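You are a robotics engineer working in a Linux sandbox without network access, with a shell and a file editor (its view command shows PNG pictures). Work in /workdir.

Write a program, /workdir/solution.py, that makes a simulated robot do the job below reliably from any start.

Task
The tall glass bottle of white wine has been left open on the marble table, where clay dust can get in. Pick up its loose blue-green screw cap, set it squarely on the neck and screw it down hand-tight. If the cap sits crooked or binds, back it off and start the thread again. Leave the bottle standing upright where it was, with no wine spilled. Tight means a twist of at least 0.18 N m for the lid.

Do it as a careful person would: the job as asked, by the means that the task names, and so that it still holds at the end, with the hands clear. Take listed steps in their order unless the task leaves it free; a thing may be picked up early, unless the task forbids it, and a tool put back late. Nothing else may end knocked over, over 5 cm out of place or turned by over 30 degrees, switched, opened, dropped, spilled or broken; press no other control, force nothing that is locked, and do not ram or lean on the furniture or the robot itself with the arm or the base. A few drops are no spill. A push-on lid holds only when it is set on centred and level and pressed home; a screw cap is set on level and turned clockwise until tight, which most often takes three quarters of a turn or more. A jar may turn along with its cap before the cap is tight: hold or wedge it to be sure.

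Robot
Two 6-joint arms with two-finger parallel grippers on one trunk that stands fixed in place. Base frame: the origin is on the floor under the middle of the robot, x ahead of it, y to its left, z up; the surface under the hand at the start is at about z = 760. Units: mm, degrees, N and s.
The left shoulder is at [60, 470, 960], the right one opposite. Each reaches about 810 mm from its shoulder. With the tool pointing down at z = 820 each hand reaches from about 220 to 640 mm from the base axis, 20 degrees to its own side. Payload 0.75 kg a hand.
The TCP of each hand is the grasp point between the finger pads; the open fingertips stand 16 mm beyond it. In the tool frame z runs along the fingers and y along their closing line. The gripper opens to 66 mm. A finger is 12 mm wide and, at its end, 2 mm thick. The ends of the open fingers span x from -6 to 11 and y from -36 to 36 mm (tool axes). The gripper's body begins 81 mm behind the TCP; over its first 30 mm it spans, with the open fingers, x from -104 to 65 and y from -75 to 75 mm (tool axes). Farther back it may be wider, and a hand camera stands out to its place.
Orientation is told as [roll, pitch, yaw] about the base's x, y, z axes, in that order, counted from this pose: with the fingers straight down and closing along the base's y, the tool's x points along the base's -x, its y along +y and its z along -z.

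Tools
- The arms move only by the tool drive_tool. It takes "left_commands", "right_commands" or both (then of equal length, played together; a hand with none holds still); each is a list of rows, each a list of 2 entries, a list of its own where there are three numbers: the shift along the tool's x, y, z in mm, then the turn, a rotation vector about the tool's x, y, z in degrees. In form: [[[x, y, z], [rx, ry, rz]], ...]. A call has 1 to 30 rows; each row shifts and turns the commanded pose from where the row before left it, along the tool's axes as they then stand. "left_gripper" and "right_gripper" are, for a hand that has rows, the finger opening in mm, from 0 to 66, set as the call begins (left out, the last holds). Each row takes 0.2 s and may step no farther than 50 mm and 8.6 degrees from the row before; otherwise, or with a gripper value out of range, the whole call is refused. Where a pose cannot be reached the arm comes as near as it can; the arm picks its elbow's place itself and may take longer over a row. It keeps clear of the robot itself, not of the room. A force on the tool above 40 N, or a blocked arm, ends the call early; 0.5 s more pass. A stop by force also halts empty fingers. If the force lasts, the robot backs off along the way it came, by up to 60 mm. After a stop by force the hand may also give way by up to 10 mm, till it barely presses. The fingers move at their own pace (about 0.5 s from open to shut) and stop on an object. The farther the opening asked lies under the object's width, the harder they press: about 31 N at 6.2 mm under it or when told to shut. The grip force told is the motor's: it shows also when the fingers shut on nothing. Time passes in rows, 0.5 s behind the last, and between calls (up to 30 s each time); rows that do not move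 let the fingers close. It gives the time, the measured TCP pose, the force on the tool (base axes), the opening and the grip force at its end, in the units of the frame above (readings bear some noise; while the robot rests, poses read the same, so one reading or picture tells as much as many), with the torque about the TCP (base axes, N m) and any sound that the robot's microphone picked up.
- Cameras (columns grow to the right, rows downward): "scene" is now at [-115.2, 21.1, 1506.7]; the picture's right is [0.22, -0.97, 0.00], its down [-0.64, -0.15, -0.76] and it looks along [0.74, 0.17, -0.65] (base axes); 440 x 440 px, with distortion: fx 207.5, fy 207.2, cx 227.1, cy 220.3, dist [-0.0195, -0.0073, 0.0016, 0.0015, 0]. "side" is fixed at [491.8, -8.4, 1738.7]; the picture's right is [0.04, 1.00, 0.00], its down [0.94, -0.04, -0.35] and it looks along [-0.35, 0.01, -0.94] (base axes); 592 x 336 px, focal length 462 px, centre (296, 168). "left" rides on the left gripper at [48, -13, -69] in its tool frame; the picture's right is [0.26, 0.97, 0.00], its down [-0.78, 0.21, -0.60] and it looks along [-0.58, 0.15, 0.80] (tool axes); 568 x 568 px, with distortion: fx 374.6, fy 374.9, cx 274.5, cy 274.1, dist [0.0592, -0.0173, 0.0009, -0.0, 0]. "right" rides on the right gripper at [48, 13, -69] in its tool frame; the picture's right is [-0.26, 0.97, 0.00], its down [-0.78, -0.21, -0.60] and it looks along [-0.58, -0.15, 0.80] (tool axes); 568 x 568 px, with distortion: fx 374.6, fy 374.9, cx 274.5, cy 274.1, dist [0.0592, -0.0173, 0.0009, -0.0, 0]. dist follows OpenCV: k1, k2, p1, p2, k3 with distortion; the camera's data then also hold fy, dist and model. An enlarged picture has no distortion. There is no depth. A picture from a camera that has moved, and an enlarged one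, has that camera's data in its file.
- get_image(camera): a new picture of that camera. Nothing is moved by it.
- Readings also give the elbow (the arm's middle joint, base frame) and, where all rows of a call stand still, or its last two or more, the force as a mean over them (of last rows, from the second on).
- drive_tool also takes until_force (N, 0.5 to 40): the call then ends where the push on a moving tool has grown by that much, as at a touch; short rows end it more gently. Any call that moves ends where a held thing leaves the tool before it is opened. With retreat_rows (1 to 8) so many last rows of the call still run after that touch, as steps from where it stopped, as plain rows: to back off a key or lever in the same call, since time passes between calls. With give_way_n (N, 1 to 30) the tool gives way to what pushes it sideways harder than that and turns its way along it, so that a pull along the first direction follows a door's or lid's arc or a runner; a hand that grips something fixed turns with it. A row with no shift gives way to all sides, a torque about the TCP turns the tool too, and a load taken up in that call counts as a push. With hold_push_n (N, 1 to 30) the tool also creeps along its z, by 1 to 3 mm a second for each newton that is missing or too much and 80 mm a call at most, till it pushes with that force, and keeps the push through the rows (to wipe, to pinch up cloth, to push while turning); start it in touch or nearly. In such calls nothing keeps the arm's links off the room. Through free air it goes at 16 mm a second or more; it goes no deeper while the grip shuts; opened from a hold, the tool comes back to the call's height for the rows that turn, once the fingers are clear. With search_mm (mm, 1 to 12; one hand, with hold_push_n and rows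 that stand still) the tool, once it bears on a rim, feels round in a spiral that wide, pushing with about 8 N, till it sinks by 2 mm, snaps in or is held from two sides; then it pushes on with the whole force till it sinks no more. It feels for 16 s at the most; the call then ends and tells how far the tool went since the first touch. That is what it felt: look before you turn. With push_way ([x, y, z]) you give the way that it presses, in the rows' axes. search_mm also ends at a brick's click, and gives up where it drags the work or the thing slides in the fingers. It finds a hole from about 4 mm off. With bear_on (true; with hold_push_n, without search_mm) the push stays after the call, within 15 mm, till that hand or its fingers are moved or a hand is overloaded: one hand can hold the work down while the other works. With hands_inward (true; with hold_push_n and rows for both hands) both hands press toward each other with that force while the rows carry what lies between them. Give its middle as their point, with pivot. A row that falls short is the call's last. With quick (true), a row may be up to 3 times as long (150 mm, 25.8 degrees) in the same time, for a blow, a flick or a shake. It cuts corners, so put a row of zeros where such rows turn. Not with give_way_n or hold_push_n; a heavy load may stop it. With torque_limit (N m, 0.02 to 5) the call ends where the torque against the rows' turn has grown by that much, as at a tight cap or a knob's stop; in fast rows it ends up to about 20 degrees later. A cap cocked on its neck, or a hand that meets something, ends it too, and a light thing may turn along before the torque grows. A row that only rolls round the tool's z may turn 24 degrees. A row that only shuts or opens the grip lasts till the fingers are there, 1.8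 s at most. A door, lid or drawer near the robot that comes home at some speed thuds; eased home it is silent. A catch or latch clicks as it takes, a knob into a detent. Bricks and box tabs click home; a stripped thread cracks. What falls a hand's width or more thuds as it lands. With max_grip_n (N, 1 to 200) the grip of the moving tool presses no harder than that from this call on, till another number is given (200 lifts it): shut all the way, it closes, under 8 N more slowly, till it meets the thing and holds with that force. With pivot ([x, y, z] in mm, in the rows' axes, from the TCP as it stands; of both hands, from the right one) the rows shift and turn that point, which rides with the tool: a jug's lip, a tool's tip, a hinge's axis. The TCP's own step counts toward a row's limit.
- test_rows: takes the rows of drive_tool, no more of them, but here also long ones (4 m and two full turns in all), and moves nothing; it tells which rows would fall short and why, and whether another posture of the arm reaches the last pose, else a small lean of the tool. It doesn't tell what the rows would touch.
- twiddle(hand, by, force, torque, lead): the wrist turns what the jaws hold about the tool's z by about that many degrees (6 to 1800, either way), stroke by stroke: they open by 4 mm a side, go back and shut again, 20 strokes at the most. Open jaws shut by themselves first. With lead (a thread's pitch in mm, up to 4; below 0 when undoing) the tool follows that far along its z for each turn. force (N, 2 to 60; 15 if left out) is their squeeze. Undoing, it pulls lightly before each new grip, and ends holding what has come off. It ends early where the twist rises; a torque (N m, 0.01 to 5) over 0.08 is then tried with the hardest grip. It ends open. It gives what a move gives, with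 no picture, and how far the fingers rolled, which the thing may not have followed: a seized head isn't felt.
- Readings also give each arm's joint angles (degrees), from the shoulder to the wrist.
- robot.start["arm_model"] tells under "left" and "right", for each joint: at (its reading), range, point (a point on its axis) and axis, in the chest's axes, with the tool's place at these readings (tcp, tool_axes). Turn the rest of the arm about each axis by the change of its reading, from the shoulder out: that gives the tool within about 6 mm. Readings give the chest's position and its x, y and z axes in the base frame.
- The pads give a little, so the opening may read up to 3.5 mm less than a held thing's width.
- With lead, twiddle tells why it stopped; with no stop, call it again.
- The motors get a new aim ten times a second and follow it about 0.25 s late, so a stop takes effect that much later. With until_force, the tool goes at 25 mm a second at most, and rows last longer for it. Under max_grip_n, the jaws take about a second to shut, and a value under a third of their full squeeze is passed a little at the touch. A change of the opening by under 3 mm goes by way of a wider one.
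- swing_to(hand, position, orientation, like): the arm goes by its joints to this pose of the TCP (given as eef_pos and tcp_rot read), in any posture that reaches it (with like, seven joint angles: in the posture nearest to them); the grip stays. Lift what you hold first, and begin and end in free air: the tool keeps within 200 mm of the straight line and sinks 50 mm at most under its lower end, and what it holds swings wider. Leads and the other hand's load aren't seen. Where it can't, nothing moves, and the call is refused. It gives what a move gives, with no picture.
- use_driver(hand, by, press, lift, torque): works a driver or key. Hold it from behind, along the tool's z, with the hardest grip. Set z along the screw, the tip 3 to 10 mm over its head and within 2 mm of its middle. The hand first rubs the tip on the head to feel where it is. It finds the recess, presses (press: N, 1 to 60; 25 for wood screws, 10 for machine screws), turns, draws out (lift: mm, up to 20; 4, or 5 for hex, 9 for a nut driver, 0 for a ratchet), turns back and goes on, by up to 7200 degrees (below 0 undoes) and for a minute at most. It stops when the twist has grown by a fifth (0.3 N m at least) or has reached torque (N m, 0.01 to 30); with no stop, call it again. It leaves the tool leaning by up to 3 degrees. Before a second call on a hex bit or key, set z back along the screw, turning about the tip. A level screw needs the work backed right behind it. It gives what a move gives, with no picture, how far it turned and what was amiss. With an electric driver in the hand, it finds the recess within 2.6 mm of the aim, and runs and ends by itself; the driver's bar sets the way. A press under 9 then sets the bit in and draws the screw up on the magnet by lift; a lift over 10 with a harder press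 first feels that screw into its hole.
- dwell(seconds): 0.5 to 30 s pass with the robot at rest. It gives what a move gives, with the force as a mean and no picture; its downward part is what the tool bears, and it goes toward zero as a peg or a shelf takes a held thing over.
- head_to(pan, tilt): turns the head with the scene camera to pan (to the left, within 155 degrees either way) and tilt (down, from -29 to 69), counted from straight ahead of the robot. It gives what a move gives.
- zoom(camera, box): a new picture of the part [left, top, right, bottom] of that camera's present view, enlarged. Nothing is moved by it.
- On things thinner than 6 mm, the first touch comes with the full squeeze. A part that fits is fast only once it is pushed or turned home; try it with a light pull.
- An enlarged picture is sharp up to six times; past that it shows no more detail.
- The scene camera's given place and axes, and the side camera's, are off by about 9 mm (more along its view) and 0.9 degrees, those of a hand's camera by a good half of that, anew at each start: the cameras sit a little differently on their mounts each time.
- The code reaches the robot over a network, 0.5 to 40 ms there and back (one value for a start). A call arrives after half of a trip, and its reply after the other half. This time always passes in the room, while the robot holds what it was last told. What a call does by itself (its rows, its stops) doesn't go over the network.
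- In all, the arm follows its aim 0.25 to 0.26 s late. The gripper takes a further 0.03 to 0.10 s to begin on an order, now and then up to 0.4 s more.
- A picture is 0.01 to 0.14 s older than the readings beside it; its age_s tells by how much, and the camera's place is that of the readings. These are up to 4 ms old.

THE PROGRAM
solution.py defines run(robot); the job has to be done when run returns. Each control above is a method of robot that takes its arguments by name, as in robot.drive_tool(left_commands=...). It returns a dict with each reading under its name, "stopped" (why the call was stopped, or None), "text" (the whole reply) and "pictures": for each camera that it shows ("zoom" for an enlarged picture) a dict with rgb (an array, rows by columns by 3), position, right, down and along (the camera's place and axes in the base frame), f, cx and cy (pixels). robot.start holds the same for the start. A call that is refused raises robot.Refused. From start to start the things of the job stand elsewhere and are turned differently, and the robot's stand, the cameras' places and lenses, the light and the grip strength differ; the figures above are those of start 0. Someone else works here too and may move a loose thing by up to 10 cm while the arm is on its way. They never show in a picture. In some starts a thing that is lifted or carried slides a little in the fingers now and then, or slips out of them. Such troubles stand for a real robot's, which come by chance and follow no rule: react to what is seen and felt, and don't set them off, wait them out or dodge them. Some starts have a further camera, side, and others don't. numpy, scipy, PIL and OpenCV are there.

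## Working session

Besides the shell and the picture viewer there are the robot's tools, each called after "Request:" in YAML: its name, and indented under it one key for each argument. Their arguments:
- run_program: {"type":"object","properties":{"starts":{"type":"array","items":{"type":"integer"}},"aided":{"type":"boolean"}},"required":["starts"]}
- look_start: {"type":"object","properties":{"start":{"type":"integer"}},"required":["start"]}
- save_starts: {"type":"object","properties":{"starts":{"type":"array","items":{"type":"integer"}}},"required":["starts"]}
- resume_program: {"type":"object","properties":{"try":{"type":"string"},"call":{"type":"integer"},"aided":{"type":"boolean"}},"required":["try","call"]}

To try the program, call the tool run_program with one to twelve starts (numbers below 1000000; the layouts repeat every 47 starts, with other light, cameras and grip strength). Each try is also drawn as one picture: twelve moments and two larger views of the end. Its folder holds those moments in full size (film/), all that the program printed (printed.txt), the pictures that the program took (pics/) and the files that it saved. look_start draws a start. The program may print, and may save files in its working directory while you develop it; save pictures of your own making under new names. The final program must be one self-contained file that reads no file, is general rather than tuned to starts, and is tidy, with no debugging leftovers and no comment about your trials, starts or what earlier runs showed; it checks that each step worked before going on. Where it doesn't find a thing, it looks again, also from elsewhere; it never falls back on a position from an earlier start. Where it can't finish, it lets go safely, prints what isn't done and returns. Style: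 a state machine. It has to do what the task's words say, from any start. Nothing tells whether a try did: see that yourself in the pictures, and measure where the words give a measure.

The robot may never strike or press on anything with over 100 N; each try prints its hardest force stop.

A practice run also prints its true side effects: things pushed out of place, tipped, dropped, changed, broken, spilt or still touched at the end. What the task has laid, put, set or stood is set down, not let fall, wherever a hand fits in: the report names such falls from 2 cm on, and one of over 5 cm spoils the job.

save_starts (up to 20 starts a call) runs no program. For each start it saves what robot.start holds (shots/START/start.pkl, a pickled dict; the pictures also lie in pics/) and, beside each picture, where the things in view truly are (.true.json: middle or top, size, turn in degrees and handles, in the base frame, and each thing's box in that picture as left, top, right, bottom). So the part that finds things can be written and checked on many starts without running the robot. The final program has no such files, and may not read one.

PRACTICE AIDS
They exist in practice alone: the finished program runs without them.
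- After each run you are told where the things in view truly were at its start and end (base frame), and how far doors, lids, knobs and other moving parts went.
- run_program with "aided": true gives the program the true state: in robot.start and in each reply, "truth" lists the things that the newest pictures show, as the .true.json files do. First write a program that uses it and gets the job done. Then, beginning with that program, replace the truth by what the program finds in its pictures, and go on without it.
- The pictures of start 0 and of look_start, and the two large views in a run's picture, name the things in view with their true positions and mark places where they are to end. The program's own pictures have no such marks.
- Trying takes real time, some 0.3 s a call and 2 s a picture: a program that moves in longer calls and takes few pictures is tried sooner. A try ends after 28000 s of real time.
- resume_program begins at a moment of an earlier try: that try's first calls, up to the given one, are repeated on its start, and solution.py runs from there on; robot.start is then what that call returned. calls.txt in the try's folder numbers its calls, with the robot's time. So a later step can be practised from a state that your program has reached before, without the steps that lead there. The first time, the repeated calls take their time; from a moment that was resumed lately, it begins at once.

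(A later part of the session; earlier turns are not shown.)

Request:
run_program:
  starts: [111,112,113,114,115,116,117,118,119,120,121,122]
  aided: true

```text
start 111: the program ran to its end; ended at 198 s after 211 calls; force stops 0; side effects: none; picture: runs/025_start111/film.png
truly, at the start (base frame, mm): white wine bottle middle [380.0, 29.0, 908.0], turned 99.0 degrees; lid middle [370.0, -70.0, 772.0], turned -180.0 degrees; stirring stick middle [579.0, -80.0, 853.0], turned -177.0 degrees; glaze jar lid middle [580.0, 70.0, 844.0], turned -90.0 degrees; glaze brush middle [571.0, -70.0, 854.0], turned -174.0 degrees
truly, at the end (base frame, mm): white wine bottle middle [377.0, 28.0, 908.0], turned 94.0 degrees; lid middle [377.0, 28.0, 1048.0], turned -67.0 degrees; small spray bottle trigger middle [543.0, 549.0, 940.0], turned to -0.0 degrees (shut 0.0, open 20.0); banding wheel top middle [610.0, -290.0, 817.0], turned to 0.0 degrees (shut 0.0, open 360.0); small spray bottle middle [548.0, 519.0, 872.0], turned -80.0 degrees; round paintbrush middle [666.0, 332.0, 847.0], turned -148.0 degrees; filbert paintbrush middle [681.0, 346.0, 858.0], turned -141.0 degrees; small round sponge middle [560.0, 360.0, 774.0]; stirring stick middle [579.0, -80.0, 853.0], turned -177.0 degrees; liner paintbrush middle [699.0, 339.0, 850.0], turned -132.0 degrees; bisque tile middle [550.0, 220.0, 764.0], turned -176.0 degrees; flat paintbrush middle [691.0, 339.0, 830.0], turned -144.0 degrees; glaze brush middle [571.0, -70.0, 854.0], turned -174.0 degrees; banding wheel middle [610.0, -290.0, 781.0], turned 180.0 degrees; flat paintbrush middle [705.0, 325.0, 845.0], turned -169.0 degrees; mop paintbrush middle [700.0, 279.0, 829.0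], turned -162.0 degrees
truly, parts that move: banding wheel top turns from 0 (shut) to 360 (open) degrees: 0 at the start, 0 to 0 on the way, 0 at the end; small spray bottle trigger turns from 0 (shut) to 20 (open) degrees: -0 at the start, -0 to -0 on the way, -0 at the end
done: the cap is screwed down tight and the bottle stands upright

start 112: the program ran to its end; ended at 219 s after 246 calls; force stops 0; side effects: none; picture: runs/025_start112/film.png
truly, at the start (base frame, mm): white wine bottle middle [341.0, 59.0, 908.0], turned -20.0 degrees; lid middle [370.0, -70.0, 772.0], turned 180.0 degrees; stirring stick middle [579.0, -80.0, 853.0], turned -177.0 degrees
truly, at the end (base frame, mm): white wine bottle middle [339.0, 58.0, 908.0], turned -21.0 degrees; lid middle [339.0, 58.0, 1048.0], turned -56.0 degrees; small spray bottle trigger middle [543.0, 548.0, 940.0], turned to -0.0 degrees (shut 0.0, open 20.0); small spray bottle middle [549.0, 519.0, 872.0], turned -80.0 degrees; round paintbrush middle [666.0, 332.0, 847.0], turned -148.0 degrees; banding wheel top middle [610.0, -290.0, 817.0], turned to 0.0 degrees (shut 0.0, open 360.0); filbert paintbrush middle [682.0, 345.0, 858.0], turned -141.0 degrees; small round sponge middle [560.0, 360.0, 774.0]; liner paintbrush middle [699.0, 338.0, 850.0], turned -132.0 degrees; bisque tile middle [550.0, 220.0, 764.0], turned -176.0 degrees; flat paintbrush middle [691.0, 339.0, 830.0], turned -144.0 degrees; flat paintbrush middle [705.0, 325.0, 845.0], turned -169.0 degrees; stirring stick middle [579.0, -80.0, 853.0], turned -177.0 degrees; mop paintbrush middle [700.0, 278.0, 829.0], turned -162.0 degrees; glaze jar lid middle [580.0, 70.0, 844.0], turned -90.0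 degrees; detail paintbrush middle [715.0, 291.0, 849.0], turned -125.0 degrees
truly, parts that move: small spray bottle trigger turns from 0 (shut) to 20 (open) degrees: -0 at the start, -0 to -0 on the way, -0 at the end; banding wheel top turns from 0 (shut) to 360 (open) degrees: 0 at the start, 0 to 0 on the way, 0 at the end
done: the cap is screwed down tight and the bottle stands upright

start 113: the program ran to its end; ended at 213 s after 239 calls; force stops 0; side effects: none; picture: runs/025_start113/film.png
truly, at the start (base frame, mm): white wine bottle middle [362.0, 16.0, 908.0], turned -66.0 degrees; lid middle [370.0, -120.0, 772.0], turned 180.0 degrees; stirring stick middle [579.0, -130.0, 853.0], turned -177.0 degrees
truly, at the end (base frame, mm): white wine bottle middle [360.0, 17.0, 908.0], turned -67.0 degrees; small spray bottle trigger middle [543.0, 498.0, 940.0], turned to -0.0 degrees (shut 0.0, open 20.0); lid middle [360.0, 17.0, 1048.0], turned -50.0 degrees; small spray bottle middle [549.0, 469.0, 872.0], turned -80.0 degrees; banding wheel top middle [610.0, -340.0, 817.0], turned to 0.0 degrees (shut 0.0, open 360.0); stirring stick middle [579.0, -130.0, 853.0], turned -177.0 degrees; round paintbrush middle [666.0, 282.0, 847.0], turned -148.0 degrees; filbert paintbrush middle [682.0, 295.0, 858.0], turned -141.0 degrees; glaze brush middle [571.0, -120.0, 854.0], turned -174.0 degrees; small round sponge middle [560.0, 310.0, 774.0]; liner paintbrush middle [699.0, 288.0, 850.0], turned -132.0 degrees; flat paintbrush middle [691.0, 289.0, 830.0], turned -144.0 degrees; banding wheel middle [610.0, -340.0, 781.0], turned 180.0 degrees; flat paintbrush middle [705.0, 275.0, 845.0], turned -169.0 degrees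; bisque tile middle [550.0, 170.0, 764.0], turned -176.0 degrees; mop paintbrush middle [700.0, 228.0, 829.0], turned -162.0 degrees
truly, parts that move: small spray bottle trigger turns from 0 (shut) to 20 (open) degrees: -0 at the start, -0 to -0 on the way, -0 at the end; banding wheel top turns from 0 (shut) to 360 (open) degrees: 0 at the start, 0 to 0 on the way, 0 at the end
the cap did not go down on the neck
done: the cap is screwed down tight and the bottle stands upright

start 114: the program ran to its end; ended at 210 s after 230 calls; force stops 0; side effects: none; picture: runs/025_start114/film.png
truly, at the start (base frame, mm): white wine bottle middle [355.0, 93.0, 908.0], turned -120.0 degrees; lid middle [370.0, -70.0, 772.0], turned 180.0 degrees; stirring stick middle [579.0, -80.0, 853.0], turned -177.0 degrees; glaze brush middle [571.0, -70.0, 854.0], turned -174.0 degrees
truly, at the end (base frame, mm): white wine bottle middle [354.0, 93.0, 908.0], turned -120.0 degrees; lid middle [354.0, 93.0, 1047.0], turned -68.0 degrees; small spray bottle middle [549.0, 519.0, 872.0], turned -80.0 degrees; banding wheel top middle [610.0, -290.0, 817.0], turned to 0.0 degrees (shut 0.0, open 360.0); round paintbrush middle [666.0, 332.0, 847.0], turned -148.0 degrees; filbert paintbrush middle [682.0, 345.0, 858.0], turned -141.0 degrees; small round sponge middle [560.0, 360.0, 774.0]; stirring stick middle [579.0, -80.0, 853.0], turned -177.0 degrees; liner paintbrush middle [699.0, 338.0, 850.0], turned -132.0 degrees; bisque tile middle [550.0, 220.0, 764.0], turned -176.0 degrees; flat paintbrush middle [691.0, 339.0, 830.0], turned -144.0 degrees; flat paintbrush middle [705.0, 325.0, 845.0], turned -169.0 degrees; mop paintbrush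 middle [700.0, 278.0, 829.0], turned -162.0 degrees; banding wheel middle [610.0, -290.0, 781.0], turned 180.0 degrees; glaze jar lid middle [580.0, 70.0, 844.0], turned -90.0 degrees; detail paintbrush middle [715.0, 291.0, 849.0], turned -125.0 degrees
truly, parts that move: small spray bottle trigger turns from 0 (shut) to 20 (open) degrees: -0 at the start, -0 to -0 on the way, -0 at the end; banding wheel top turns from 0 (shut) to 360 (open) degrees: 0 at the start, 0 to 0 on the way, 0 at the end
done: the cap is screwed down tight and the bottle stands upright

start 115: the program ran to its end; ended at 224 s after 236 calls; force stops 0; side effects: none; picture: runs/025_start115/film.png
truly, at the start (base frame, mm): white wine bottle middle [366.0, 79.0, 908.0], turned 129.0 degrees; lid middle [370.0, -70.0, 772.0], turned 180.0 degrees; stirring stick middle [579.0, -80.0, 853.0], turned -177.0 degrees; glaze jar lid middle [580.0, 70.0, 844.0], turned -90.0 degrees; glaze brush middle [571.0, -70.0, 854.0], turned -174.0 degrees
truly, at the end (base frame, mm): white wine bottle middle [365.0, 79.0, 908.0], turned 129.0 degrees; lid middle [365.0, 79.0, 1048.0], turned -52.0 degrees; small spray bottle trigger middle [543.0, 548.0, 940.0], turned to -0.0 degrees (shut 0.0, open 20.0); banding wheel top middle [610.0, -290.0, 817.0], turned to 0.0 degrees (shut 0.0, open 360.0); small spray bottle middle [549.0, 519.0, 872.0], turned -80.0 degrees; round paintbrush middle [666.0, 332.0, 847.0], turned -148.0 degrees; filbert paintbrush middle [682.0, 345.0, 858.0], turned -141.0 degrees; small round sponge middle [560.0, 360.0, 774.0]; stirring stick middle [579.0, -80.0, 853.0], turned -177.0 degrees; liner paintbrush middle [699.0,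 338.0, 850.0], turned -132.0 degrees; bisque tile middle [550.0, 220.0, 764.0], turned -176.0 degrees; flat paintbrush middle [691.0, 339.0, 830.0], turned -144.0 degrees; flat paintbrush middle [705.0, 325.0, 845.0], turned -169.0 degrees; banding wheel middle [610.0, -290.0, 781.0], turned 180.0 degrees; glaze jar lid middle [580.0, 70.0, 844.0], turned -90.0 degrees; mop paintbrush middle [700.0, 278.0, 829.0], turned -162.0 degrees
truly, parts that move: small spray bottle trigger turns from 0 (shut) to 20 (open) degrees: -0 at the start, -0 to -0 on the way, -0 at the end; banding wheel top turns from 0 (shut) to 360 (open) degrees: 0 at the start, 0 to 0 on the way, 0 at the end
done: the cap is screwed down tight and the bottle stands upright

start 116: the program ran to its end; ended at 220 s after 252 calls; force stops 0; side effects: none; picture: runs/025_start116/film.png
truly, at the start (base frame, mm): white wine bottle middle [449.0, 33.0, 908.0], turned -14.0 degrees; lid middle [370.0, -70.0, 772.0], turned 180.0 degrees; glaze jar lid middle [580.0, 70.0, 844.0], turned -90.0 degrees; stirring stick middle [579.0, -80.0, 853.0], turned -177.0 degrees
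truly, at the end (base frame, mm): white wine bottle middle [448.0, 33.0, 908.0], turned -15.0 degrees; lid middle [448.0, 33.0, 1047.0], turned -65.0 degrees; small spray bottle trigger middle [543.0, 548.0, 940.0], turned to -0.0 degrees (shut 0.0, open 20.0); small spray bottle middle [549.0, 519.0, 872.0], turned -80.0 degrees; round paintbrush middle [666.0, 332.0, 847.0], turned -148.0 degrees; filbert paintbrush middle [682.0, 345.0, 858.0], turned -141.0 degrees; banding wheel top middle [610.0, -290.0, 817.0], turned to 0.0 degrees (shut 0.0, open 360.0); small round sponge middle [560.0, 360.0, 774.0]; bisque tile middle [550.0, 220.0, 764.0], turned -176.0 degrees; liner paintbrush middle [699.0, 338.0, 850.0], turned -132.0 degrees; flat paintbrush middle [691.0, 339.0, 830.0], turned -144.0 degrees; flat paintbrush middle [705.0, 325.0, 845.0], turned -169.0 degrees; mop paintbrush middle [700.0, 278.0, 829.0], turned -162.0 degrees; glaze jar lid middle [580.0, 70.0, 844.0], turned -90.0 degrees; detail paintbrush middle [715.0, 291.0, 849.0], turned -125.0 degrees; stirring stick middle [579.0, -80.0, 853.0], turned -177.0 degrees
truly, parts that move: small spray bottle trigger turns from 0 (shut) to 20 (open) degrees: -0 at the start, -0 to -0 on the way, -0 at the end; banding wheel top turns from 0 (shut) to 360 (open) degrees: 0 at the start, 0 to 0 on the way, 0 at the end
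carry: the right arm cannot reach [ 447.   29. 1127.]
carry: the right arm cannot reach [ 448.   29. 1127.]
the cap did not go down on the neck
done: the cap is screwed down tight and the bottle stands upright

start 117: the program ran to its end; ended at 82 s after 121 calls; force stops 1, the hardest at 40 N; side effects: none; picture: runs/025_start117/film.png
truly, at the start (base frame, mm): white wine bottle middle [392.0, 121.0, 908.0], turned 43.0 degrees; lid middle [370.0, -70.0, 772.0], turned 180.0 degrees; stirring stick middle [579.0, -80.0, 853.0], turned -177.0 degrees; glaze jar lid middle [580.0, 70.0, 844.0], turned -90.0 degrees; glaze brush middle [571.0, -70.0, 854.0], turned -174.0 degrees
truly, at the end (base frame, mm): white wine bottle middle [392.0, 121.0, 908.0], turned 43.0 degrees; small spray bottle trigger middle [543.0, 548.0, 940.0], turned to -0.0 degrees (shut 0.0, open 20.0); small spray bottle middle [549.0, 519.0, 872.0], turned -80.0 degrees; round paintbrush middle [666.0, 332.0, 847.0], turned -148.0 degrees; lid middle [298.0, 232.0, 772.0], turned 172.0 degrees; filbert paintbrush middle [682.0, 345.0, 858.0], turned -141.0 degrees; banding wheel top middle [610.0, -290.0, 817.0], turned to 0.0 degrees (shut 0.0, open 360.0); small round sponge middle [560.0, 360.0, 774.0]; stirring stick middle [579.0, -80.0, 853.0], turned -177.0 degrees; bisque tile middle [550.0, 220.0, 764.0], turned -176.0 degrees; liner paintbrush middle [699.0, 338.0, 850.0], turned -132.0 degrees; flat paintbrush middle [691.0, 339.0, 830.0], turned -144.0 degrees; glaze jar lid middle [580.0, 70.0, 844.0], turned -90.0 degrees; flat paintbrush middle [705.0, 325.0, 845.0], turned -169.0 degrees; mop paintbrush middle [700.0, 278.0, 829.0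], turned -162.0 degrees; glaze brush middle [571.0, -70.0, 854.0], turned -174.0 degrees
truly, parts that move: small spray bottle trigger turns from 0 (shut) to 20 (open) degrees: -0 at the start, -0 to -0 on the way, -0 at the end; banding wheel top turns from 0 (shut) to 360 (open) degrees: 0 at the start, 0 to 0 on the way, 0 at the end
watch: the right arm was stopped: stopped in row 4 (right hand): the force on the tool passed its limit at 40 N (the readings are from after the stop) (hand on the other arm); the commanded pose is now the measured one
carry: it found no way there; nothing moved
watch: it found no way there; nothing moved
watch: it found no way there; nothing moved
watch: it found no way there; nothing moved
watch: it found no way there; nothing moved
watch: it found no way there; nothing moved
watch: it found no way there; nothing moved
watch: it found no way there; nothing moved
watch: it found no way there; nothing moved
watch: it found no way there; nothing moved
watch: it found no way there; nothing moved
not done: the cap is not on the bottle

start 118: the program ran to its end; ended at 105 s after 144 calls; force stops 3, the hardest at 40 N; side effects: none; picture: runs/025_start118/film.png
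truly, at the start (base frame, mm): white wine bottle middle [418.0, 120.0, 908.0], turned 148.0 degrees; unfired clay tile middle [450.0, -585.0, 765.0], turned 174.0 degrees; glaze jar lid middle [580.0, 70.0, 844.0], turned -90.0 degrees
truly, at the end (base frame, mm): white wine bottle middle [418.0, 120.0, 908.0], turned 148.0 degrees; small spray bottle trigger middle [543.0, 549.0, 940.0], turned to -0.0 degrees (shut 0.0, open 20.0); small spray bottle middle [548.0, 519.0, 872.0], turned -80.0 degrees; round paintbrush middle [666.0, 332.0, 847.0], turned -148.0 degrees; lid middle [317.0, 229.0, 772.0], turned -177.0 degrees; filbert paintbrush middle [681.0, 346.0, 858.0], turned -141.0 degrees; banding wheel top middle [610.0, -290.0, 817.0], turned to 0.0 degrees (shut 0.0, open 360.0); small round sponge middle [560.0, 360.0, 774.0]; bisque tile middle [550.0, 220.0, 764.0], turned -176.0 degrees; liner paintbrush middle [699.0, 339.0, 850.0], turned -132.0 degrees; flat paintbrush middle [691.0, 339.0, 830.0], turned -144.0 degrees; flat paintbrush middle [705.0, 325.0, 845.0], turned -169.0 degrees; mop paintbrush middle [700.0, 279.0, 829.0], turned -162.0 degrees; glaze jar lid middle [580.0, 70.0, 844.0], turned -90.0 degrees; unfired clay bowl middle [620.0, -500.0, 787.0], turned -180.0 degrees; detail paintbrush middle [714.0, 291.0, 849.0], turned -125.0 degrees
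truly, parts that move: small spray bottle trigger turns from 0 (shut) to 20 (open) degrees: -0 at the start, -0 to -0 on the way, -0 at the end; banding wheel top turns from 0 (shut) to 360 (open) degrees: 0 at the start, 0 to 0 on the way, 0 at the end
carry: the left arm was stopped: stopped in row 3 (left hand): the force on the tool passed its limit at 40 N (the readings are from after the stop) (hand on the other arm); the commanded pose is now the measured one
carry: the left arm was stopped: stopped in row 5 (left hand): the force on the tool passed its limit at 40 N (the readings are from after the stop) (hand on the other arm); the commanded pose is now the measured one
watch: the neck is not where it was
watch: the neck is not where it was
watch: the neck is not where it was
watch: the neck is not where it was
watch: the neck is not where it was
watch: the neck is not where it was
watch: the neck is not where it was
carry: the left arm was stopped: stopped in row 5 (left hand): the force on the tool passed its limit at 40 N (the readings are from after the stop) (hand on the other arm); the commanded pose is now the measured one
watch: the neck is not where it was
watch: the neck is not where it was
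not done: the cap is not on the bottle

start 119: the program ran to its end; ended at 88 s after 140 calls; force stops 0; side effects: none; picture: runs/025_start119/film.png
truly, at the start (base frame, mm): white wine bottle middle [462.0, 14.0, 908.0], turned -64.0 degrees; lid middle [370.0, -70.0, 772.0], turned 180.0 degrees; glaze jar lid middle [580.0, 70.0, 844.0], turned -90.0 degrees
truly, at the end (base frame, mm): white wine bottle middle [462.0, 14.0, 908.0], turned -64.0 degrees; small spray bottle trigger middle [543.0, 548.0, 940.0], turned to -0.0 degrees (shut 0.0, open 20.0); small spray bottle middle [549.0, 519.0, 872.0], turned -80.0 degrees; round paintbrush middle [666.0, 332.0, 847.0], turned -148.0 degrees; banding wheel top middle [610.0, -290.0, 817.0], turned to 0.0 degrees (shut 0.0, open 360.0); filbert paintbrush middle [682.0, 345.0, 858.0], turned -141.0 degrees; small round sponge middle [560.0, 360.0, 774.0]; bisque tile middle [550.0, 220.0, 764.0], turned -176.0 degrees; liner paintbrush middle [699.0, 338.0, 850.0], turned -132.0 degrees; stirring stick middle [579.0, -80.0, 853.0], turned -177.0 degrees; flat paintbrush middle [691.0, 339.0, 830.0], turned -144.0 degrees; flat paintbrush middle [705.0, 325.0, 845.0], turned -169.0 degrees; glaze jar lid middle [580.0, 70.0, 844.0], turned -90.0 degrees; mop paintbrush middle [700.0, 278.0, 829.0], turned -162.0 degrees; detail paintbrush middle [715.0, 291.0, 849.0], turned -125.0 degrees; round paintbrush middle [705.0, 320.0, 834.0], turned -117.0 degrees
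truly, parts that move: small spray bottle trigger turns from 0 (shut) to 20 (open) degrees: -0 at the start, -0 to -0 on the way, -0 at the end; banding wheel top turns from 0 (shut) to 360 (open) degrees: 0 at the start, 0 to 0 on the way, 0 at the end
carry: the right arm cannot reach [ 467.   14. 1129.]
carry: the right arm cannot reach [ 467.   15. 1129.]
carry: the right arm cannot reach [ 467.   15. 1129.]
carry: the right arm cannot reach [ 467.   14. 1129.]
carry: the right arm cannot reach [ 467.   14. 1129.]
carry: the right arm cannot reach [ 467.   14. 1129.]
carry: the right arm cannot reach [ 467.   15. 1129.]
carry: the right arm cannot reach [ 467.   14. 1129.]
carry: the right arm cannot reach [ 467.   14. 1129.]
carry: the right arm cannot reach [ 467.   14. 1129.]
carry: the right arm cannot reach [ 467.   14. 1129.]
carry: the right arm cannot reach [ 467.   14. 1129.]
not done: the cap is not on the bottle

start 120: the program ran to its end; ended at 207 s after 228 calls; force stops 0; side effects: none; picture: runs/025_start120/film.png
truly, at the start (base frame, mm): white wine bottle middle [429.0, -28.0, 908.0], turned -68.0 degrees; small spray bottle trigger middle [543.0, 498.0, 940.0], turned to -0.0 degrees (shut 0.0, open 20.0); small spray bottle middle [549.0, 469.0, 872.0], turned -80.0 degrees; lid middle [370.0, -120.0, 772.0], turned 180.0 degrees; stirring stick middle [579.0, -130.0, 853.0], turned -177.0 degrees; glaze brush middle [571.0, -120.0, 854.0], turned -174.0 degrees; bottle cap middle [580.0, 600.0, 829.0], turned -90.0 degrees
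truly, at the end (base frame, mm): white wine bottle middle [430.0, -29.0, 908.0], turned -69.0 degrees; lid middle [430.0, -29.0, 1048.0], turned -52.0 degrees; small spray bottle trigger middle [543.0, 498.0, 940.0], turned to -0.0 degrees (shut 0.0, open 20.0); small spray bottle middle [549.0, 469.0, 872.0], turned -80.0 degrees; round paintbrush middle [666.0, 282.0, 847.0], turned -148.0 degrees; banding wheel top middle [610.0, -340.0, 817.0], turned to 0.0 degrees (shut 0.0, open 360.0); stirring stick middle [579.0, -130.0, 853.0], turned -177.0 degrees; filbert paintbrush middle [682.0, 295.0, 858.0], turned -141.0 degrees; small round sponge middle [560.0, 310.0, 774.0]; glaze brush middle [571.0, -120.0, 854.0], turned -174.0 degrees; liner paintbrush middle [699.0, 288.0, 850.0], turned -132.0 degrees; flat paintbrush middle [691.0, 289.0, 830.0], turned -144.0 degrees; flat paintbrush middle [705.0, 275.0, 845.0], turned -169.0 degrees; banding wheel middle [610.0, -340.0, 781.0], turned 180.0 degrees; bisque tile middle [550.0, 170.0, 764.0], turned -176.0 degrees; mop paintbrush middle [700.0, 228.0, 829.0], turned -162.0 degrees
truly, parts that move: small spray bottle trigger turns from 0 (shut) to 20 (open) degrees: -0 at the start, -0 to -0 on the way, -0 at the end; banding wheel top turns from 0 (shut) to 360 (open) degrees: 0 at the start, 0 to 0 on the way, 0 at the end
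done: the cap is screwed down tight and the bottle stands upright

start 121: the program ran to its end; ended at 69 s after 110 calls; force stops 2, the hardest at 40 N; side effects: none; picture: runs/025_start121/film.png
truly, at the start (base frame, mm): white wine bottle middle [394.0, 174.0, 908.0], turned -52.0 degrees; unfired clay tile middle [450.0, -535.0, 765.0], turned 174.0 degrees; calliper leg middle [329.0, -647.0, 766.0], turned to 0.0 degrees (shut 0.0, open 60.0); glaze jar lid middle [580.0, 120.0, 844.0], turned -90.0 degrees; calliper wing nut middle [255.0, -670.0, 774.0], turned to 0.0 degrees (shut 0.0, open 180.0)
truly, at the end (base frame, mm): white wine bottle middle [394.0, 174.0, 908.0], turned -52.0 degrees; lid middle [253.0, 66.0, 772.0], turned -68.0 degrees; glaze brush middle [571.0, -20.0, 854.0], turned -174.0 degrees; stirring stick middle [579.0, -30.0, 853.0], turned -177.0 degrees; glaze jar lid middle [580.0, 120.0, 844.0], turned -90.0 degrees; brush beaker middle [600.0, -20.0, 808.0], turned -180.0 degrees; glaze jar middle [580.0, 120.0, 804.0], turned -90.0 degrees; bisque tile middle [550.0, 270.0, 764.0], turned -176.0 degrees; banding wheel top middle [610.0, -240.0, 817.0], turned to 0.0 degrees (shut 0.0, open 360.0); banding wheel middle [610.0, -240.0, 781.0], turned 180.0 degrees; round paintbrush middle [715.0, 216.0, 827.0], turned 175.0 degrees; round-end wooden modelling tool middle [725.0, 211.0, 832.0], turned -159.0 degrees; wedge-end wooden modelling tool middle [738.0, 214.0, 837.0], turned 177.0 degrees; pointed wooden modelling tool middle [721.0, 264.0, 842.0], turned -153.0 degrees; pointed wooden modelling tool middle [731.0, 259.0, 833.0], turned -173.0 degrees; slant-end wooden modelling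 tool middle [747.0, 255.0, 847.0], turned -150.0 degrees
truly, parts that move: calliper leg turns from 0 (shut) to 60 (open) degrees: 0 at the start, 0 to 0 on the way, 0 at the end; calliper wing nut turns from 0 (shut) to 180 (open) degrees: 0 at the start, 0 to 0 on the way, 0 at the end; banding wheel top turns from 0 (shut) to 360 (open) degrees: 0 at the start, 0 to 0 on the way, 0 at the end; small spray bottle trigger turns from 0 (shut) to 20 (open) degrees: -0 at the start, -0 to -0 on the way, -0 at the end
carry: it found no way there; nothing moved
watch: it found no way there; nothing moved
watch: it found no way there; nothing moved
watch: it found no way there; nothing moved
watch: it found no way there; nothing moved
watch: it found no way there; nothing moved
watch: it found no way there; nothing moved
watch: it found no way there; nothing moved
watch: it found no way there; nothing moved
watch: it found no way there; nothing moved
watch: it found no way there; nothing moved
watch: it found no way there; nothing moved
the left arm was stopped: stopped in row 3 (left hand): the force on the tool passed its limit at 40 N (the readings are from after the stop); the commanded pose is now the measured one
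the left arm was stopped: stopped in row 5 (left hand): the force on the tool passed its limit at 40 N (the readings are from after the stop) (hand on the other arm); the commanded pose is now the measured one
not done: the cap is not on the bottle

start 122: the program ran to its end; ended at 111 s after 147 calls; force stops 2, the hardest at 40 N; side effects: wine bottle tipped; spilled 161 ml or g; modelling tool was pushed out of place; wine bottle was pushed out of place; round brush was pushed out of place; something was spilt; picture: runs/025_start122/film.png
truly, at the start (base frame, mm): white wine bottle middle [428.0, 68.0, 908.0], turned -52.0 degrees; lid middle [370.0, -70.0, 772.0], turned 180.0 degrees; stirring stick middle [579.0, -80.0, 853.0], turned -177.0 degrees
truly, at the end (base frame, mm): white wine bottle middle [602.0, 179.0, 800.0], turned -61.0 degrees; small spray bottle trigger middle [543.0, 548.0, 940.0], turned to -0.0 degrees (shut 0.0, open 20.0); banding wheel top middle [610.0, -290.0, 817.0], turned to 0.0 degrees (shut 0.0, open 360.0); small spray bottle middle [549.0, 519.0, 872.0], turned -80.0 degrees; round paintbrush middle [666.0, 333.0, 847.0], turned -148.0 degrees; lid middle [541.0, 337.0, 772.0], turned -176.0 degrees; filbert paintbrush middle [686.0, 346.0, 856.0], turned -129.0 degrees; unfired clay bowl middle [620.0, -500.0, 787.0], turned 180.0 degrees; unfired clay tile middle [450.0, -585.0, 765.0], turned 174.0 degrees; bisque tile middle [541.0, 248.0, 764.0], turned -162.0 degrees; mop paintbrush middle [671.0, 302.0, 818.0], turned -156.0 degrees; liner paintbrush middle [699.0, 340.0, 849.0], turned -130.0 degrees; small round sponge middle [579.0, 395.0, 774.0]; banding wheel middle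 [610.0, -290.0, 781.0], turned 180.0 degrees; flat paintbrush middle [691.0, 340.0, 830.0], turned -144.0 degrees; flat paintbrush middle [706.0, 325.0, 845.0], turned -171.0 degrees
truly, parts that move: small spray bottle trigger turns from 0 (shut) to 20 (open) degrees: -0 at the start, -0 to -0 on the way, -0 at the end; banding wheel top turns from 0 (shut) to 360 (open) degrees: 0 at the start, 0 to 0 on the way, 0 at the end
carry: the left arm was stopped: stopped in row 5 (left hand): the force on the tool passed its limit at 40 N (the readings are from after the stop) (hand on the other arm); the commanded pose is now the measured one
watch: the neck is not where it was
watch: the neck is not where it was
watch: the neck is not where it was
watch: the neck is not where it was
watch: the neck is not where it was
watch: the neck is not where it was
carry: the left arm was stopped: stopped in row 5 (left hand): the force on the tool passed its limit at 40 N (the readings are from after the stop) (hand on the other arm); the commanded pose is now the measured one
watch: the neck is not where it was
watch: the neck is not where it was
watch: the neck is not where it was
watch: the neck is not where it was
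not done: the cap is not on the bottle
```

```bash
cd /workdir && for s in 117 118 121 122; do echo == $s; grep -v "s BOTTLE" runs/025_start$s/diag.txt | sed -n '3,22p' | cut -c1-200 | sed 's/np.float64//g'; done
```

```text
== 117
[25] FIND t=16 B([392 121 908.0] yaw 43 tilt 0 ) C([370 -70 772.0] yaw 180 tilt 0 )
[28]      s CAP_ON_TABLE 0.78 [379.9 -66.8 757.3] d [ 2.9 -0.1 -2.7] tilt 0.6
[28] APPROACH t=16 B([392 121 908.0] yaw 43 tilt 0 ) C([370 -70 772.0] yaw 180 tilt 0 )
[28]    Plan(capper='left', helper='right', lean=45, stroke=((-30.968614036576305), (-80.9686140365763)), hold=(60.657497267482476, 90), merit=(61.99999999999999))
[40] PICK t=29 B([392 121 908.0] yaw 43 tilt 0 ) C([370 -70 772.0] yaw 180 tilt 0 )
[41]      l CAP_ON_TABLE 0.69 [376.7 -68.5 761.5] d [-3.1 -1.7  4.2] tilt 0.1
[43]      l CAP_ON_TABLE 0.69 [376.8 -68.3 761.5] d [0.1 0.1 0.1] tilt 0.6
[45]      l CAP_ON_TABLE 0.45 [376.8 -68.2 761.7] d [0.  0.1 0.2] tilt 1.1
[49]      l CAP 0.61 [334.6 -33.2 833.7] d [-0.5  0.   0.4] tilt 2.0
[49] WATCH t=37 B([392 121 908.0] yaw 43 tilt 0 ) C([328 -34 844.0] yaw -180 tilt 0 )
[49]    Plan(capper='left', helper='right', lean=45, stroke=((-30.968614036576305), (-80.9686140365763)), hold=(60.657497267482476, 90), merit=(61.99999999999999))
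[56]   !! watch Trouble('the right arm was stopped: stopped in row 4 (right hand): the force on the tool passed its limit at 40 N (the readings are from after the stop) (hand on the other arm); the co
[56] RECOVER t=44 B([392 121 908.0] yaw 43 tilt 0 ) C([324 -27 837.0] yaw -177 tilt 2 )
[58] WATCH t=44 B([392 121 908.0] yaw 43 tilt 0 ) C([324 -27 837.0] yaw -177 tilt 2 )
[58]    Plan(capper='left', helper='right', lean=45, stroke=((-31.106523807146743), (-81.10652380714674)), hold=(60.74540604154178, 90), merit=(62.0))
[61]      r NECK 0.67 [ 397.3  122.9 1053.7] d [ 4.9 -1.6 -6.2] tilt 0.7
[61] CARRY t=45 B([392 121 908.0] yaw 43 tilt 0 ) C([318 -22 824.0] yaw -176 tilt 3 )
[62]      l CAP 0.65 [323.7 -20.3 812.5] d [ 0.5 -0.3 -0.5] tilt 1.2
[64]   !! carry Refused('it found no way there; nothing moved')
[64] RECOVER t=47 B([392 121 908.0] yaw 43 tilt 0 ) C([317 -21 822.0] yaw -176 tilt 3 )
== 118
[25] FIND t=16 B([418 120 908.0] yaw 148 tilt 0 ) C([370 -70 772.0] yaw -180 tilt 0 )
[28]      s CAP_ON_TABLE 0.78 [370.9 -68.7 757.3] d [ 2.7 -0.3 -2.7] tilt 0.7
[28] APPROACH t=16 B([418 120 908.0] yaw 148 tilt 0 ) C([370 -70 772.0] yaw -180 tilt 0 )
[28]    Plan(capper='left', helper='right', lean=45, stroke=((-29.57927251312657), (-79.57927251312657)), hold=(58.96373750500859, 90), merit=(62.0))
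[38] PICK t=27 B([418 120 908.0] yaw 148 tilt 0 ) C([370 -70 772.0] yaw -180 tilt 0 )
[39]      l CAP_ON_TABLE 0.71 [372.4 -71.4 764.6] d [ 1.5 -2.7  7.2] tilt 0.2
[41]      l CAP_ON_TABLE 0.67 [372.2 -71.5 764.7] d [-0.2 -0.1  0.1] tilt 0.9
[45]      l CAP_ON_TABLE 0.61 [371.9 -71.5 764.9] d [-0.3 -0.   0.2] tilt 0.9
[49]      l CAP 0.68 [329.  -34.9 834.9] d [-0.1 -0.3  0.8] tilt 2.5
[49] WATCH t=36 B([418 120 908.0] yaw 148 tilt 0 ) C([327 -34 843.0] yaw -180 tilt 0 )
[49]    Plan(capper='left', helper='right', lean=45, stroke=((-29.57927251312657), (-79.57927251312657)), hold=(58.96373750500859, 90), merit=(62.0))
[59]      r NECK 0.59 [ 411.   114.7 1059.4] d [-4.1 -5.4  0.8] tilt 0.2
[59] CARRY t=43 B([418 120 908.0] yaw 148 tilt 0 ) C([317 -28 835.0] yaw -178 tilt 2 )
[60]      l CAP 0.63 [318.1 -29.3 826.3] d [-0.   0.3 -0.4] tilt 1.4
[61]   !! carry Trouble('the left arm was stopped: stopped in row 3 (left hand): the force on the tool passed its limit at 40 N (the readings are from after the stop) (hand on the other arm); the comm
[61] RECOVER t=45 B([418 120 908.0] yaw 148 tilt 0 ) C([316 -24 835.0] yaw -175 tilt 3 )
[63] WATCH t=45 B([418 120 908.0] yaw 148 tilt 0 ) C([316 -24 835.0] yaw -175 tilt 3 )
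[63]    Plan(capper='left', helper='right', lean=45, stroke=((-29.390845573650758), (-79.39084557365075)), hold=(58.840465618189185, 90), merit=(61.99999999999999))
[66]      r NECK 0.57 [ 410.9  114.7 1060.2] d [-6.1 -5.8  3.4] tilt 0.3
[66] CARRY t=46 B([418 120 908.0] yaw 148 tilt 0 ) C([316 -24 834.0] yaw -175 tilt 3 )
== 121
[25] FIND t=17 B([394 174 908.0] yaw -52 tilt 0 ) C([370 -20 772.0] yaw -180 tilt 0 )
[28]      s CAP_ON_TABLE 0.79 [374.8 -20.1 757.1] d [ 2.7  0.2 -2.9] tilt 0.7
[28] APPROACH t=17 B([394 174 908.0] yaw -52 tilt 0 ) C([370 -20 772.0] yaw -180 tilt 0 )
[28]    Plan(capper='left', helper='right', lean=45, stroke=((-26.68213709372605), (-76.68213709372606)), hold=(62.66457238702125, 90), merit=(62.00000000000001))
[38] PICK t=29 B([394 174 908.0] yaw -52 tilt 0 ) C([370 -20 772.0] yaw -180 tilt 0 )
[39]      l CAP_ON_TABLE 0.67 [370.7 -19.5 762.4] d [-4.1  0.5  5.3] tilt 0.4
[41]      l CAP_ON_TABLE 0.67 [370.5 -19.1 762.4] d [-0.2  0.4 -0. ] tilt 0.9
[44]      l CAP_ON_TABLE 0.63 [370.4 -18.7 762. ] d [-0.1  0.4 -0.4] tilt 1.2
[48]      l CAP 0.60 [326.9  13.8 834.1] d [ 0.1 -0.1  0.6] tilt 2.9
[48] WATCH t=37 B([394 174 908.0] yaw -52 tilt 0 ) C([326 13 844.0] yaw -180 tilt 0 )
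[48]    Plan(capper='left', helper='right', lean=45, stroke=((-26.68213709372605), (-76.68213709372606)), hold=(62.66457238702125, 90), merit=(62.00000000000001))
[57]      r NECK 0.59 [ 392.8  172.  1057.4] d [ 0.3 -1.8  0.2] tilt 1.6
[57] CARRY t=44 B([394 174 908.0] yaw -52 tilt 0 ) C([320 21 836.0] yaw -178 tilt 2 )
[58]      l CAP 0.61 [319.7  21.7 825.4] d [ 0.2  0.1 -0.6] tilt 2.0
[60]   !! carry Refused('it found no way there; nothing moved')
[60] RECOVER t=46 B([394 174 908.0] yaw -52 tilt 0 ) C([317 18 835.0] yaw -178 tilt 3 )
[62] WATCH t=46 B([394 174 908.0] yaw -52 tilt 0 ) C([317 17 835.0] yaw -178 tilt 3 )
[62]    Plan(capper='left', helper='right', lean=45, stroke=((-26.72627172717946), (-76.72627172717947)), hold=(62.69609790051013, 90), merit=(62.00000000000001))
[64]   !! watch Refused('it found no way there; nothing moved')
[64] RECOVER t=48 B([394 174 908.0] yaw -52 tilt 0 ) C([318 18 835.0] yaw -178 tilt 3 )
== 122
[25] FIND t=16 B([428 68 908.0] yaw -52 tilt 0 ) C([370 -70 772.0] yaw 180 tilt 0 )
[28]      s CAP_ON_TABLE 0.78 [372.9 -71.2 759. ] d [ 1.7 -0.1 -1. ] tilt 0.5
[28] APPROACH t=16 B([428 68 908.0] yaw -52 tilt 0 ) C([370 -70 772.0] yaw 180 tilt 0 )
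[28]    Plan(capper='left', helper='right', lean=45, stroke=((-32.62337762957574), (-82.62337762957574)), hold=(55.521933953216575, 90), merit=(62.0))
[38] PICK t=27 B([428 68 908.0] yaw -52 tilt 0 ) C([370 -70 772.0] yaw 180 tilt 0 )
[39]      l CAP_ON_TABLE 0.69 [370.7 -72.7 766.9] d [-2.2 -1.4  8. ] tilt 0.5
[41]      l CAP_ON_TABLE 0.66 [370.4 -72.7 768.6] d [-0.3 -0.1  1.7] tilt 0.8
[44]      l CAP_ON_TABLE 0.40 [370.6 -72.6 768.9] d [0.2 0.2 0.2] tilt 0.9
[50]      l CAP 0.69 [315.2 -54.2 843.1] d [-0.9  0.7 -0.6] tilt 1.7
[50] WATCH t=37 B([428 68 908.0] yaw -52 tilt 0 ) C([315 -54 847.0] yaw 180 tilt 0 )
[50]    Plan(capper='left', helper='right', lean=45, stroke=((-32.62337762957574), (-82.62337762957574)), hold=(55.521933953216575, 90), merit=(62.0))
[57]      r NECK 0.63 [ 423.3   65.7 1059.6] d [-4.7 -1.   1.7] tilt 0.8
[57] CARRY t=42 B([428 68 908.0] yaw -52 tilt 0 ) C([299 -53 840.0] yaw -178 tilt 3 )
[58]      l CAP 0.67 [298.7 -53.6 836. ] d [ 0.1  0.  -0.5] tilt 2.6
[59]   !! carry Trouble('the left arm was stopped: stopped in row 5 (left hand): the force on the tool passed its limit at 40 N (the readings are from after the stop) (hand on the other arm); the comm
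[59] RECOVER t=44 B([428 68 908.0] yaw -52 tilt 0 ) C([291 -23 835.0] yaw 177 tilt 13 )
[61] WATCH t=44 B([428 68 908.0] yaw -52 tilt 0 ) C([291 -24 835.0] yaw 177 tilt 13 )
[61]    Plan(capper='left', helper='right', lean=45, stroke=((-32.46070448060035), (-82.46070448060036)), hold=(55.37218325636279, 90), merit=(62.00000000000001))
[64]      r NECK 0.32 [ 427.2   72.3 1049.8] d [-3.   5.6 -8.9] tilt 0.1
[64]   !! watch Moved('the neck is not where it was')
```

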